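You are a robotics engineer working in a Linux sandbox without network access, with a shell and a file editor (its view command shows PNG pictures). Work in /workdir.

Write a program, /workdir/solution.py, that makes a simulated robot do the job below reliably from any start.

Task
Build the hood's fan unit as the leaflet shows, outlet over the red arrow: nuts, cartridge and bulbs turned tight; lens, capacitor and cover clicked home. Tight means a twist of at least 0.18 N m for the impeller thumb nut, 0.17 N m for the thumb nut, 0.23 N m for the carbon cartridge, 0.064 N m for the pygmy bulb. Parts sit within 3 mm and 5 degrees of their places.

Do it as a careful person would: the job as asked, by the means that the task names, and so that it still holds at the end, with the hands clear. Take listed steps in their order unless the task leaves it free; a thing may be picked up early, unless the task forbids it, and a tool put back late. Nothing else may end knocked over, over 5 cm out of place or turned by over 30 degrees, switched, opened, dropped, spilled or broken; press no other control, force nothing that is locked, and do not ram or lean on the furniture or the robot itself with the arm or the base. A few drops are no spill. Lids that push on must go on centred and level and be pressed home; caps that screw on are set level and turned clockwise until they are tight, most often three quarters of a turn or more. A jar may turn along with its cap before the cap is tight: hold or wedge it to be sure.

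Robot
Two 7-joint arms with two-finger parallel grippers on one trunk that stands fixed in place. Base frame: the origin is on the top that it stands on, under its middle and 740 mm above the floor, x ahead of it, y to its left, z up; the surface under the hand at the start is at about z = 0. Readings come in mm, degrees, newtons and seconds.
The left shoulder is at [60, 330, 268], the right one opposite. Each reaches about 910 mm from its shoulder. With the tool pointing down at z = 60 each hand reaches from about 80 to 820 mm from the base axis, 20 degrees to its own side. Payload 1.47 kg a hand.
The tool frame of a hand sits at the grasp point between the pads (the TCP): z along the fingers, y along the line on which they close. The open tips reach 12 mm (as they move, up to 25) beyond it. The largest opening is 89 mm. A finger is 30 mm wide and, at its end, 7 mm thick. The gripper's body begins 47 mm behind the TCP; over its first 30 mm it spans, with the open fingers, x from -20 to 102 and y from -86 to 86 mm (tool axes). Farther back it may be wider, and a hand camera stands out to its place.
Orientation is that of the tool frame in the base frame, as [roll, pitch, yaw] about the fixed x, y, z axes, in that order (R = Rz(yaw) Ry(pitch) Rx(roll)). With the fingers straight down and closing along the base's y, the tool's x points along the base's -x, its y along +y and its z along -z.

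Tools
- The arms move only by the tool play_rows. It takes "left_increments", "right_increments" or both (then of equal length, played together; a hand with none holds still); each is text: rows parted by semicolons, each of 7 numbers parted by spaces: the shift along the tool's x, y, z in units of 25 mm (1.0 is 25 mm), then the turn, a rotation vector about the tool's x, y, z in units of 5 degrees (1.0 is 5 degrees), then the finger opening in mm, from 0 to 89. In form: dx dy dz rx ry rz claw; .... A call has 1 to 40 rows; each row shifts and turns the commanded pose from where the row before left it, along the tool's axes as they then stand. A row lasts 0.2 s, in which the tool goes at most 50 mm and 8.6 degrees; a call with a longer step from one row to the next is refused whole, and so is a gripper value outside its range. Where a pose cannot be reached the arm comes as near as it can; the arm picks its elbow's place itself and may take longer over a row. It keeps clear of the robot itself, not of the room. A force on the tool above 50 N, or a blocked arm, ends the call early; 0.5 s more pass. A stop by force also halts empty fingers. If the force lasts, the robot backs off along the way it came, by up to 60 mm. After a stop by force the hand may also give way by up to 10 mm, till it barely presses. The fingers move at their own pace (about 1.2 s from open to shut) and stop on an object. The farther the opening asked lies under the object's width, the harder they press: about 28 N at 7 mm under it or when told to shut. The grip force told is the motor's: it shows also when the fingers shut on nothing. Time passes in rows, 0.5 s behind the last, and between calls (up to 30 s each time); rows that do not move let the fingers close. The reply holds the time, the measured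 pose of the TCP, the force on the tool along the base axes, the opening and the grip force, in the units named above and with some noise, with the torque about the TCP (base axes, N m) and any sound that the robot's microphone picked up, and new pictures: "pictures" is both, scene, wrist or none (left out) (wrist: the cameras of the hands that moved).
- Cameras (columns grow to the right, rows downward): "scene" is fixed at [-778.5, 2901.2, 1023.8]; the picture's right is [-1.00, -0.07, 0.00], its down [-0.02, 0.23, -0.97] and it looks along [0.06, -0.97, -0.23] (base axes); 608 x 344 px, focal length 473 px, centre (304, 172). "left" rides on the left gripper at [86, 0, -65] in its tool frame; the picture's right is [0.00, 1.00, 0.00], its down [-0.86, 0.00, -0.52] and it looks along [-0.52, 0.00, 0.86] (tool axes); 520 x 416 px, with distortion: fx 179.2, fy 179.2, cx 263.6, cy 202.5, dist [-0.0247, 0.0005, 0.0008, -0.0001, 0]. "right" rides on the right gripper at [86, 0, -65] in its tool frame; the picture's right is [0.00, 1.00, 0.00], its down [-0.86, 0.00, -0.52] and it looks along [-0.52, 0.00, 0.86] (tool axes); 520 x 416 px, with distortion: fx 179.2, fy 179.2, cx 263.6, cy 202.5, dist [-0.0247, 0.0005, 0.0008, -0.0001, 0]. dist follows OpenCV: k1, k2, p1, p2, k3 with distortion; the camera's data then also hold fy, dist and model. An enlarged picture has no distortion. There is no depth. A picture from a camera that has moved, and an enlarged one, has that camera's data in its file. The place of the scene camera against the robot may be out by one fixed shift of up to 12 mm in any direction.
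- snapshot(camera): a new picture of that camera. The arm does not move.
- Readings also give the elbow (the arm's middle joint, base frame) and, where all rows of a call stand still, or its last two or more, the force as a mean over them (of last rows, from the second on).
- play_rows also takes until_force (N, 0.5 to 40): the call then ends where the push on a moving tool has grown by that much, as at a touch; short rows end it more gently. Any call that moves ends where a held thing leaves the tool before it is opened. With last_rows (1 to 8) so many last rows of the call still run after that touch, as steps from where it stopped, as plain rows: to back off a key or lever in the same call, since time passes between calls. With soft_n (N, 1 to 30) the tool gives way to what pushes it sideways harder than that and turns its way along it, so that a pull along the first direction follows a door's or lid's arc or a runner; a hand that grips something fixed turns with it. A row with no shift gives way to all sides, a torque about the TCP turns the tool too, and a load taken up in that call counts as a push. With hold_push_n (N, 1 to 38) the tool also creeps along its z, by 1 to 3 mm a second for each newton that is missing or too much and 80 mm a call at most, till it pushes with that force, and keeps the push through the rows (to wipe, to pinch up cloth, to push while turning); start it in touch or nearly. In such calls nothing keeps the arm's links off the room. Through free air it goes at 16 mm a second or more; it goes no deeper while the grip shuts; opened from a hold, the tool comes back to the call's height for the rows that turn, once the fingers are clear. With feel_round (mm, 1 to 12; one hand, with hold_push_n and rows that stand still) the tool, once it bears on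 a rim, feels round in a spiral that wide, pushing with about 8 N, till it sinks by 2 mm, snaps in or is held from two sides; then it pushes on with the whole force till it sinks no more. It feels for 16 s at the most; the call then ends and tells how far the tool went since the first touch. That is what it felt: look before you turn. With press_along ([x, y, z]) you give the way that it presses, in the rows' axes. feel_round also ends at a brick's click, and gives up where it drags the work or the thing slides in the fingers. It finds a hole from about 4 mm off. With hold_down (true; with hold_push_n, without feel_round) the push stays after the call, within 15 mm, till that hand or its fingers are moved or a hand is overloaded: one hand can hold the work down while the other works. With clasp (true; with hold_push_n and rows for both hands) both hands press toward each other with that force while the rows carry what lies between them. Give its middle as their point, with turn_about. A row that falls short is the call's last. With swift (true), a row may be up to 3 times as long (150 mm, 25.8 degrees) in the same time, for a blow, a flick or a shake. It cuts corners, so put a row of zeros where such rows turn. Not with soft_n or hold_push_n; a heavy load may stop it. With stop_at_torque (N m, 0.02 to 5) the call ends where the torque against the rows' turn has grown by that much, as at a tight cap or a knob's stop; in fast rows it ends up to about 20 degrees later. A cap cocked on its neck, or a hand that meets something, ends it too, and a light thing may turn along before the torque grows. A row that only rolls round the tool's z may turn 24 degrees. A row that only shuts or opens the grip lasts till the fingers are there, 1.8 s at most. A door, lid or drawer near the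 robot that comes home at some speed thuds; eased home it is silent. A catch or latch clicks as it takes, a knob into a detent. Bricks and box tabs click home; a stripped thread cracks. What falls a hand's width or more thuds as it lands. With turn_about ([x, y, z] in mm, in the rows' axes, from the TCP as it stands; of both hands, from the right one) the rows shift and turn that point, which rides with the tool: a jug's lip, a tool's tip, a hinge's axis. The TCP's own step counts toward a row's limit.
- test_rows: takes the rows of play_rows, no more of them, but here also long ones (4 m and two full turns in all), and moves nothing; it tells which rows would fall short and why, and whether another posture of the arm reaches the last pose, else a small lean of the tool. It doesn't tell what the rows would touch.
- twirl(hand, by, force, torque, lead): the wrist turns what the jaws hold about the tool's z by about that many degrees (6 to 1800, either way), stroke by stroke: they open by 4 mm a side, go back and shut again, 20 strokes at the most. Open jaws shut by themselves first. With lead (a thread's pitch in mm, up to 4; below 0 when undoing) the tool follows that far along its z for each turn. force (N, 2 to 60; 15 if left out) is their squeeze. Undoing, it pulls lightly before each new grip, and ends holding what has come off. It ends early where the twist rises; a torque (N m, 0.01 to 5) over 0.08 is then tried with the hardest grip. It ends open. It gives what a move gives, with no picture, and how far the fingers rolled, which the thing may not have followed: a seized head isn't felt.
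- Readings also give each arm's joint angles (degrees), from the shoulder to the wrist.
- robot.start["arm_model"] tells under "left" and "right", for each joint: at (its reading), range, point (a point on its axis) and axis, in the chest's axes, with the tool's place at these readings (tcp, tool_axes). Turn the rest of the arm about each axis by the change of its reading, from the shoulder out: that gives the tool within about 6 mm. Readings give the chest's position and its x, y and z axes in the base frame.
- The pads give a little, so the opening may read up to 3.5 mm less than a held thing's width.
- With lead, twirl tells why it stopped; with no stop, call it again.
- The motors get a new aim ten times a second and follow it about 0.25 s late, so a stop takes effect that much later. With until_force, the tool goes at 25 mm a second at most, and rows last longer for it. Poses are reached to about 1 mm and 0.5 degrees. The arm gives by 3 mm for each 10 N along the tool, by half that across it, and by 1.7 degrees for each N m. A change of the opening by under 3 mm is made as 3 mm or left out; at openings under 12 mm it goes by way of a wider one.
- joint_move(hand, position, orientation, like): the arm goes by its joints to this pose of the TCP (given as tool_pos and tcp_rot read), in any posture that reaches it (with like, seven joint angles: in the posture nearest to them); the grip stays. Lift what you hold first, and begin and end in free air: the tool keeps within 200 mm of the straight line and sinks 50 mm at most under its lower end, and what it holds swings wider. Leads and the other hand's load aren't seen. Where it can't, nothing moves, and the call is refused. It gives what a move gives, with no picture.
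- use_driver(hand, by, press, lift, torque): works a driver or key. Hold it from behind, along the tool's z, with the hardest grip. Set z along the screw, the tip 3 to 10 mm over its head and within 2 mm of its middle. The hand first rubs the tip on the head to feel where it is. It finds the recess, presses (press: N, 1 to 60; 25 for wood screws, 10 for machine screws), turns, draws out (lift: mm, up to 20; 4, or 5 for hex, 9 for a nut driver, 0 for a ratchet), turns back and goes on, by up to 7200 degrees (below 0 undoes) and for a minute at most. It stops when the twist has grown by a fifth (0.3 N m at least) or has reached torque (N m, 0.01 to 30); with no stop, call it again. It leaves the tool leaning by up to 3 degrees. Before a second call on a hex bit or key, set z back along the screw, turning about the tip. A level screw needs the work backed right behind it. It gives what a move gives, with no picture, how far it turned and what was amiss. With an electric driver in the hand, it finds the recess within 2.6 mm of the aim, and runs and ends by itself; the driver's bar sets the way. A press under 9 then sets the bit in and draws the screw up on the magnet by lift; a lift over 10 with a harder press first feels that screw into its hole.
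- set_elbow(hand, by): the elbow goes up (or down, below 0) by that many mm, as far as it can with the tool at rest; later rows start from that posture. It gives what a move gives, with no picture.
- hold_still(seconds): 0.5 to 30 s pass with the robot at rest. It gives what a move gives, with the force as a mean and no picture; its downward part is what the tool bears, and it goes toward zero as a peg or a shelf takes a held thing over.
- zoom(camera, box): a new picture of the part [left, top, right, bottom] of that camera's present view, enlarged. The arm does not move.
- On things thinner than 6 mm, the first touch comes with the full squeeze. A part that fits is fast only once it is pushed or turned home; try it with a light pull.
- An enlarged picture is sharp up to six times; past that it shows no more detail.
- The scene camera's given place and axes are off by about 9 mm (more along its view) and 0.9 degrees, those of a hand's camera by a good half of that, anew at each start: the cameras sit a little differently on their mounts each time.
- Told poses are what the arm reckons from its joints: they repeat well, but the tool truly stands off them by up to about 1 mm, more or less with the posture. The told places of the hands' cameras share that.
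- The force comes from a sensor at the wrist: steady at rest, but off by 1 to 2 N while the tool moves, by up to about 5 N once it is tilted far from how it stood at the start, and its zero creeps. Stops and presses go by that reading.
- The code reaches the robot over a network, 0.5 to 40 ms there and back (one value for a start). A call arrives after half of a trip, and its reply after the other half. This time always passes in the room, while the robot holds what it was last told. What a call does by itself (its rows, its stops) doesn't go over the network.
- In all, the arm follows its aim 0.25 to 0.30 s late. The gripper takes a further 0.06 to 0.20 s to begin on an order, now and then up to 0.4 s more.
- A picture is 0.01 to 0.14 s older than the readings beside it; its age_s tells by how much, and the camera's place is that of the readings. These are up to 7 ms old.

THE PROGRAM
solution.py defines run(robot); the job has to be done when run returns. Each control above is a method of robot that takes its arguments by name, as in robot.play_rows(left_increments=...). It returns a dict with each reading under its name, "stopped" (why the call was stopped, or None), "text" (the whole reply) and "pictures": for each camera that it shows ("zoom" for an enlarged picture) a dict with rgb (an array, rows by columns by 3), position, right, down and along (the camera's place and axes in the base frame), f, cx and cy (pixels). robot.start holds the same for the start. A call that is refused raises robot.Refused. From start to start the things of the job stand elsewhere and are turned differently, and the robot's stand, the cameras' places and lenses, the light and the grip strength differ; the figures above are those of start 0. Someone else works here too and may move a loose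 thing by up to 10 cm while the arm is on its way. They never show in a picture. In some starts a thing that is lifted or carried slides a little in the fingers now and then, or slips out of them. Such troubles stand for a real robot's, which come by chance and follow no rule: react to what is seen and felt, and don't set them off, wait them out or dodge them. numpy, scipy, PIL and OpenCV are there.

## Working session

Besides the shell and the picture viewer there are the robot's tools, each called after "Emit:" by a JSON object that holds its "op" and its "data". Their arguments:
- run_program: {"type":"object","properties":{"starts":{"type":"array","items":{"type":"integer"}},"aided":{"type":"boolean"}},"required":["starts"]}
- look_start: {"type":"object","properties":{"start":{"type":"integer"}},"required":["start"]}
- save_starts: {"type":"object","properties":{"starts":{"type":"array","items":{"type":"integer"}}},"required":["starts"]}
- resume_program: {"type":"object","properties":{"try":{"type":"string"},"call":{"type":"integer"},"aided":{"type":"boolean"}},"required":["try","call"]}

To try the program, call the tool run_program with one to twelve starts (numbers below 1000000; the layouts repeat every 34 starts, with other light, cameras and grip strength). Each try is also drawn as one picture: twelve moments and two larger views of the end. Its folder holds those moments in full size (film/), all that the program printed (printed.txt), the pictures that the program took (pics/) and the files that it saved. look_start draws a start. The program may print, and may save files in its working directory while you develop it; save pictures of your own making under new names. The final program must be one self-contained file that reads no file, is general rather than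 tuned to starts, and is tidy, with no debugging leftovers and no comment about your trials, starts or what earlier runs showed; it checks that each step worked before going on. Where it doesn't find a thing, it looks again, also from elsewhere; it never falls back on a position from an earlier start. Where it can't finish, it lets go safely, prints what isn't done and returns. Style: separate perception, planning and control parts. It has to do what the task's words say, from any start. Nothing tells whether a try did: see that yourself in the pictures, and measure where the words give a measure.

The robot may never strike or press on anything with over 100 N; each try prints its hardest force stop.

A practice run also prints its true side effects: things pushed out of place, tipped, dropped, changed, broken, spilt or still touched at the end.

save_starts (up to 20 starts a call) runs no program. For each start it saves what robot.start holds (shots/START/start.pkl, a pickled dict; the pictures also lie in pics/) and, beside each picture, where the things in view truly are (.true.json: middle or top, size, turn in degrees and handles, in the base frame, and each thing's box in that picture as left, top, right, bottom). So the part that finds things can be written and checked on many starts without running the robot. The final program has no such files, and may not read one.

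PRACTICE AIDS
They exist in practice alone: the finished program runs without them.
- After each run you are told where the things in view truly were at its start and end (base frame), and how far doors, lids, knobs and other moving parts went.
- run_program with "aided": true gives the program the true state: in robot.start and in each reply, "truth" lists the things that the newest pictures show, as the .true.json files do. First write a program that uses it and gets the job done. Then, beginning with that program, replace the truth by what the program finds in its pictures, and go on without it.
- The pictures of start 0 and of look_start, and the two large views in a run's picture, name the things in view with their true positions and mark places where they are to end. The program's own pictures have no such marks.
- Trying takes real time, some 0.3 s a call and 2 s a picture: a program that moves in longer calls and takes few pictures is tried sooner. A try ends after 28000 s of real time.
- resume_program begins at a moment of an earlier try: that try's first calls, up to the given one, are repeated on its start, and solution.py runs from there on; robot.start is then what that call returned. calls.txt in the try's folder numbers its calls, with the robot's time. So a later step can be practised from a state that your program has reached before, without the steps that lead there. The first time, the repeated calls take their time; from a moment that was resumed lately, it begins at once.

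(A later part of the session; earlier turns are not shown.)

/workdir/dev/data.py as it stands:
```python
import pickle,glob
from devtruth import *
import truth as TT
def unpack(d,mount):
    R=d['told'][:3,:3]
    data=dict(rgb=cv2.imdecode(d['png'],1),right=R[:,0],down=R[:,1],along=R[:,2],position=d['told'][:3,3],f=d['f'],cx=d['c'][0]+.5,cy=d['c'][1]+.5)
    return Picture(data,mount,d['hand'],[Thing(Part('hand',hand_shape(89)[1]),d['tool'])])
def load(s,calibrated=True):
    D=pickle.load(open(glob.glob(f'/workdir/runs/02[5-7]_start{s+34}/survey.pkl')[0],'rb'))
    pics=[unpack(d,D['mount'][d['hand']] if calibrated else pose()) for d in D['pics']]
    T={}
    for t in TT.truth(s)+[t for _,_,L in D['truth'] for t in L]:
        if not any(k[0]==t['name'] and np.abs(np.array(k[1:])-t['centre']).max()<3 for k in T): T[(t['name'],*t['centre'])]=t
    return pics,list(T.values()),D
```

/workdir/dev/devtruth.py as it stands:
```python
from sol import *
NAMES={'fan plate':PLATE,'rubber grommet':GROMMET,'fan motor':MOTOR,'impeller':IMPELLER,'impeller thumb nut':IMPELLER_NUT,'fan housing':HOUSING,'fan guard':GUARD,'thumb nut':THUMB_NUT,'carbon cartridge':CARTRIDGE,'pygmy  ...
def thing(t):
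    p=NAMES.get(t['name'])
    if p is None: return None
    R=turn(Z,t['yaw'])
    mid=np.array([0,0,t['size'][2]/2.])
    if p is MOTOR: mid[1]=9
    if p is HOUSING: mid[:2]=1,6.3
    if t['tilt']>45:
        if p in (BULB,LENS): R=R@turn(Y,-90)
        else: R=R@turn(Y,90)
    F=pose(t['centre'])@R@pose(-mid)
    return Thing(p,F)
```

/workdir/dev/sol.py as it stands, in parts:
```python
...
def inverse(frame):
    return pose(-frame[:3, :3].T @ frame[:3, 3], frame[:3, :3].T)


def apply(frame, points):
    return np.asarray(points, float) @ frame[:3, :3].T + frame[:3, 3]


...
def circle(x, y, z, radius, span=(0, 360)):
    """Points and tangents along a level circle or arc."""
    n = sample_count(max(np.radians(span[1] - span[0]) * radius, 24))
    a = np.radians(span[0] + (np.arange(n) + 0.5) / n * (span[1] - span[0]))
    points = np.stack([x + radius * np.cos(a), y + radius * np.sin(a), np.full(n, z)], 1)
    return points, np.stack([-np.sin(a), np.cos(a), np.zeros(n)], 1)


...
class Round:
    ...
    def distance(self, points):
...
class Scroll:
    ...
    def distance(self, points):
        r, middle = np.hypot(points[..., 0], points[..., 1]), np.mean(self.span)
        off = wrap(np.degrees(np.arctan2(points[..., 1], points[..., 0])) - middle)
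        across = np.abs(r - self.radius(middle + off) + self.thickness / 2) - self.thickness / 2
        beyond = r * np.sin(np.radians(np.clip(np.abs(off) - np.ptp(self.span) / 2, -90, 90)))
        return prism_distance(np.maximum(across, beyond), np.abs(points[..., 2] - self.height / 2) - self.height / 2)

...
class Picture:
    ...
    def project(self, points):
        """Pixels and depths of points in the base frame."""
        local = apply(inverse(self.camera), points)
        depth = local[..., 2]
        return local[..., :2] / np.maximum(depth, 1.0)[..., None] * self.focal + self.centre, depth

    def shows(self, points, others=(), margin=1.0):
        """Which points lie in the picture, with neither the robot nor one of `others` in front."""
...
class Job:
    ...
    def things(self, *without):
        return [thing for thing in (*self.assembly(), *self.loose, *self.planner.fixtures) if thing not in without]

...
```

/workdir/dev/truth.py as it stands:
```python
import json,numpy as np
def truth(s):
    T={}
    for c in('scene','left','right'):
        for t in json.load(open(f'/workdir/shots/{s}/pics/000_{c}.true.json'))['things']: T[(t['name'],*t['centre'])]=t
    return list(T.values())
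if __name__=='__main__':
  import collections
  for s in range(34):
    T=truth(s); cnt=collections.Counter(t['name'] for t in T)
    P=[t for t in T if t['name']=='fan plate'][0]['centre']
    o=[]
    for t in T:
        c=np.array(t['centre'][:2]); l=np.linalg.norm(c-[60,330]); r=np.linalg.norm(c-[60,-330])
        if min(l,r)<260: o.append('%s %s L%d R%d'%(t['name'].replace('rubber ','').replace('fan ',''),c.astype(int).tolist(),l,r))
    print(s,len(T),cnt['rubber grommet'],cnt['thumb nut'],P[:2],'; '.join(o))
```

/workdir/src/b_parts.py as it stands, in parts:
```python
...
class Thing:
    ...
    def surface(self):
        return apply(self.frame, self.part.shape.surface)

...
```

View /workdir/v/a.png

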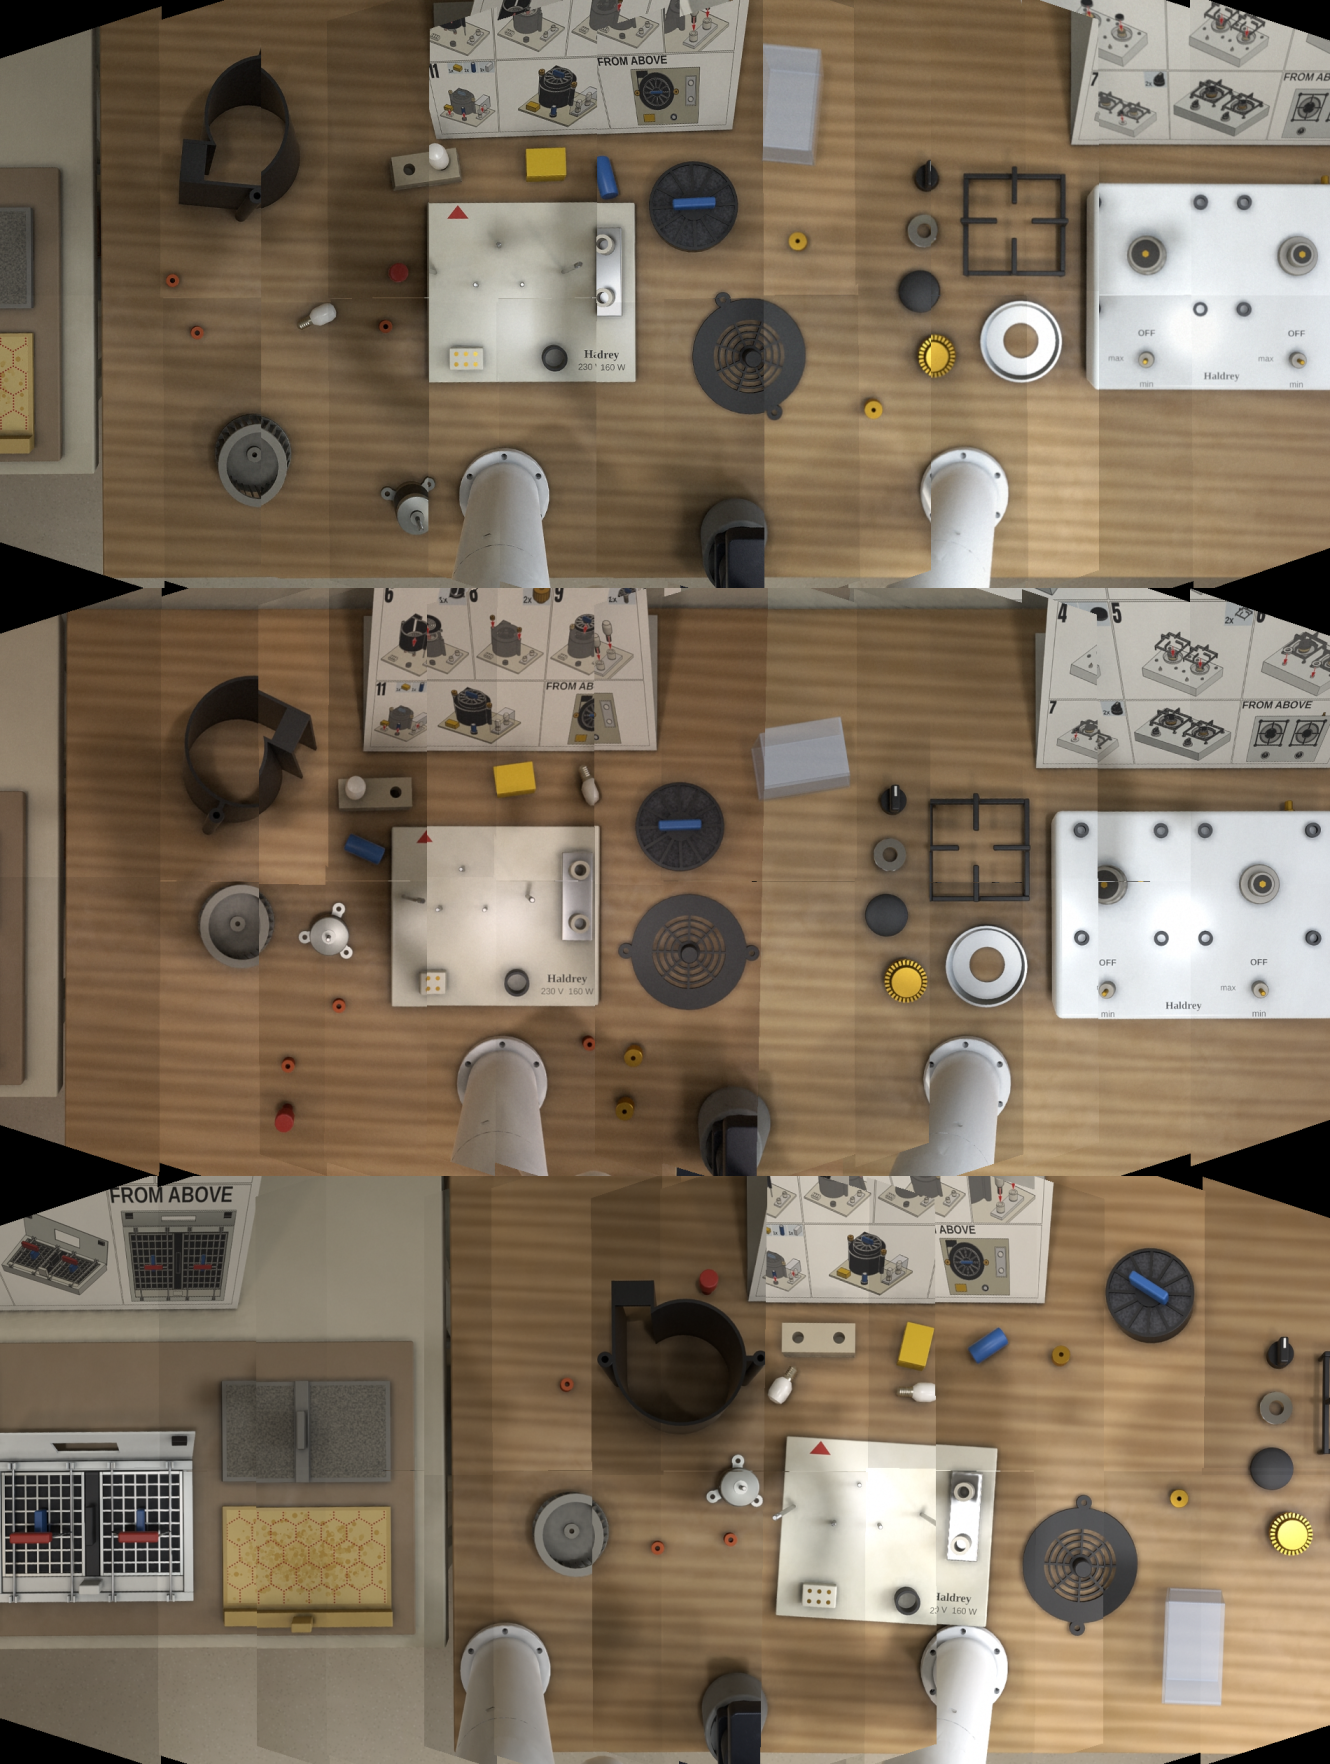

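```bash
cd /workdir/dev && cat > t_col.py <<'E'
from data import *
np.set_printoptions(precision=2,suppress=True,linewidth=200)
def feats(p):
    L=np.log(cv2.GaussianBlur(p.rgb.astype(np.float32),(0,0),1.2)+6)
    return np.stack([L[...,0]-L[...,1],L[...,1]-L[...,2],L.mean(-1)],-1)
def tops(th):
    S=th.surface(); c=np.round(S[:,:2]/3); o=np.argsort(-S[:,2]); i=np.unique(c[o],axis=0,return_index=True)[1]; P=S[o][i]
    back=inverse(th.frame); ok=np.all([th.part.shape.distance(apply(back,P+d-[0,0,2.5]))<0.8 for d in ([2,0,0],[-2,0,0],[0,2,0],[0,-2,0])],0)
    return P[ok]
R={}; W=[]
for s in range(34):
    pics,T,D=load(s); things=[t for t in map(thing,T) if t]
    plate=things[0]
    g=np.stack(np.meshgrid(np.arange(130,560,8.),np.arange(-500,560,8.)+plate.frame[1,3],[0]),-1).reshape(-1,3)
    g=g[cKDTree(np.concatenate([t.surface()[:,:2] for t in things])).query(g[:,:2])[0]>35]
    TP=[tops(t) for t in things]
    for h in HANDS:
        ps=[p for p in pics if p.hand==h]; F=[feats(p) for p in ps]; wood=[]
        for p,f in zip(ps,F):
            uv=p.project(g[p.shows(g)])[0].astype(int); wood.append(f[uv[:,1],uv[:,0]])
        allw=np.concatenate(wood)
        if len(allw)<300: continue
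        w=np.median(allw,0); W.append(w)
        for p,f,wd in zip(ps,F,wood):
            if len(wd)<100: continue
            ref=np.r_[w[:2],np.median(wd[:,2])]
            R.setdefault('wood',[]).append(wd[::5]-ref)
            R.setdefault('woodmed',[]).append(np.median(wd,0)[None]-ref)
            for t,P in zip(things,TP):
                P=P[np.random.permutation(len(P))[:60]]
                P=P[p.shows(P,[o for o in things if o is not t and np.linalg.norm(o.middle-t.middle)<200])]
                if len(P)>3:
                    uv=(p.project(P)[0]+.5).astype(int); R.setdefault(t.part.name,[]).append(f[uv[:,1],uv[:,0]]-ref)
print('wood abs',np.percentile(W,[0,10,50,90,100],axis=0).T)
R={k:np.concatenate(v) for k,v in R.items()}
for k,v in R.items(): print('%-13s'%k,*np.percentile(v,[2,15,50,85,98],axis=0).T)
pickle.dump(R,open('/tmp/col.pkl','wb'))
im=np.full((900,1800,3),255,np.uint8)
cols={'wood':(60,110,160),'grommet':(0,120,255),'impeller nut':(0,0,220),'thumb nut':(0,160,160),'cover':(0,230,230),'capacitor':(255,80,0),'housing':(0,0,0),'guard':(90,0,90),'cartridge':(120,60,0),'motor':(0,160,0),'impeller':(120,120,120),'bulb':(255,0,255),'lens':(255,200,120),'plate':(140,220,140),'bulb holder':(200,160,255)}
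for k,c in cols.items():
    v=R[k][np.random.permutation(len(R[k]))[:2500]]
    for a,b,l in v:
        cv2.circle(im,(int(350+a*450),int(500-b*350)),1,c,-1); cv2.circle(im,(int(1400+l*250),int(500-(b+a)*250)),1,c,-1)
cv2.imwrite('../v/a.png',im)
E
OMP_NUM_THREADS=1 python t_col.py
```

```text
wood abs [[0.11 0.15 0.18 0.22 0.26]
 [0.24 0.26 0.29 0.31 0.35]
 [4.5  4.6  4.75 4.93 5.07]]
wood          [-0.12 -0.02 -0.    0.02  0.04] [-0.13 -0.04 -0.    0.03  0.07] [-0.35 -0.11  0.    0.09  0.26]
woodmed       [-0.03 -0.02  0.    0.01  0.03] [-0.06 -0.03  0.    0.02  0.04] [0. 0. 0. 0. 0.]
grommet       [0.11 0.35 0.44 0.48 0.55] [-0.01  0.06  0.13  0.18  0.23] [-0.92 -0.47 -0.25 -0.13 -0.  ]
motor         [-0.22 -0.21 -0.19 -0.16 -0.05] [-0.29 -0.27 -0.24 -0.21 -0.08] [-0.44 -0.12  0.18  0.51  0.7 ]
impeller      [-0.19 -0.18 -0.17 -0.16 -0.13] [-0.25 -0.24 -0.22 -0.21 -0.17] [-0.65 -0.29 -0.04  0.17  0.28]
impeller nut  [0.2  0.48 0.6  0.71 0.78] [-0.25 -0.23 -0.2  -0.14 -0.03] [-0.64 -0.43 -0.27 -0.14 -0.04]
housing       [-0.2  -0.19 -0.17 -0.13 -0.02] [-0.3  -0.28 -0.26 -0.22 -0.04] [-1.3  -0.93 -0.79 -0.64 -0.31]
bulb          [-0.19 -0.18 -0.16 -0.1  -0.01] [-0.28 -0.26 -0.23 -0.11  0.01] [-0.39  0.05  0.54  0.76  0.97]
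plate         [-0.2  -0.19 -0.17 -0.16 -0.13] [-0.3  -0.25 -0.22 -0.2  -0.15] [-0.41  0.23  0.47  0.64  0.84]
cover         [-0.03 -0.02 -0.01  0.01  0.02] [0.56 0.75 0.88 0.96 1.01] [-0.26 -0.03  0.12  0.33  0.41]
guard         [-0.22 -0.2  -0.19 -0.17 -0.09] [-0.34 -0.32 -0.3  -0.28 -0.17] [-0.96 -0.8  -0.6  -0.46 -0.34]
thumb nut     [-0.16 -0.02  0.04  0.09  0.12] [0.1  0.45 0.67 0.76 0.88] [-0.72 -0.51 -0.16  0.18  0.38]
cartridge     [-0.63 -0.21 -0.19 -0.17 -0.12] [-0.74 -0.35 -0.32 -0.29 -0.22] [-1.13 -0.93 -0.75 -0.55 -0.15]
lens          [-0.22 -0.2  -0.19 -0.16 -0.12] [-0.35 -0.33 -0.32 -0.3  -0.24] [0.1  0.19 0.27 0.36 0.43]
capacitor     [-0.7  -0.66 -0.59 -0.44 -0.08] [-0.77 -0.75 -0.72 -0.62 -0.22] [-0.6  -0.39 -0.23 -0.03  0.16]
bulb holder   [-0.13 -0.13 -0.11 -0.1  -0.08] [-0.15 -0.14 -0.12 -0.1  -0.05] [-0.7  -0.03  0.3   0.5   1.14]
```

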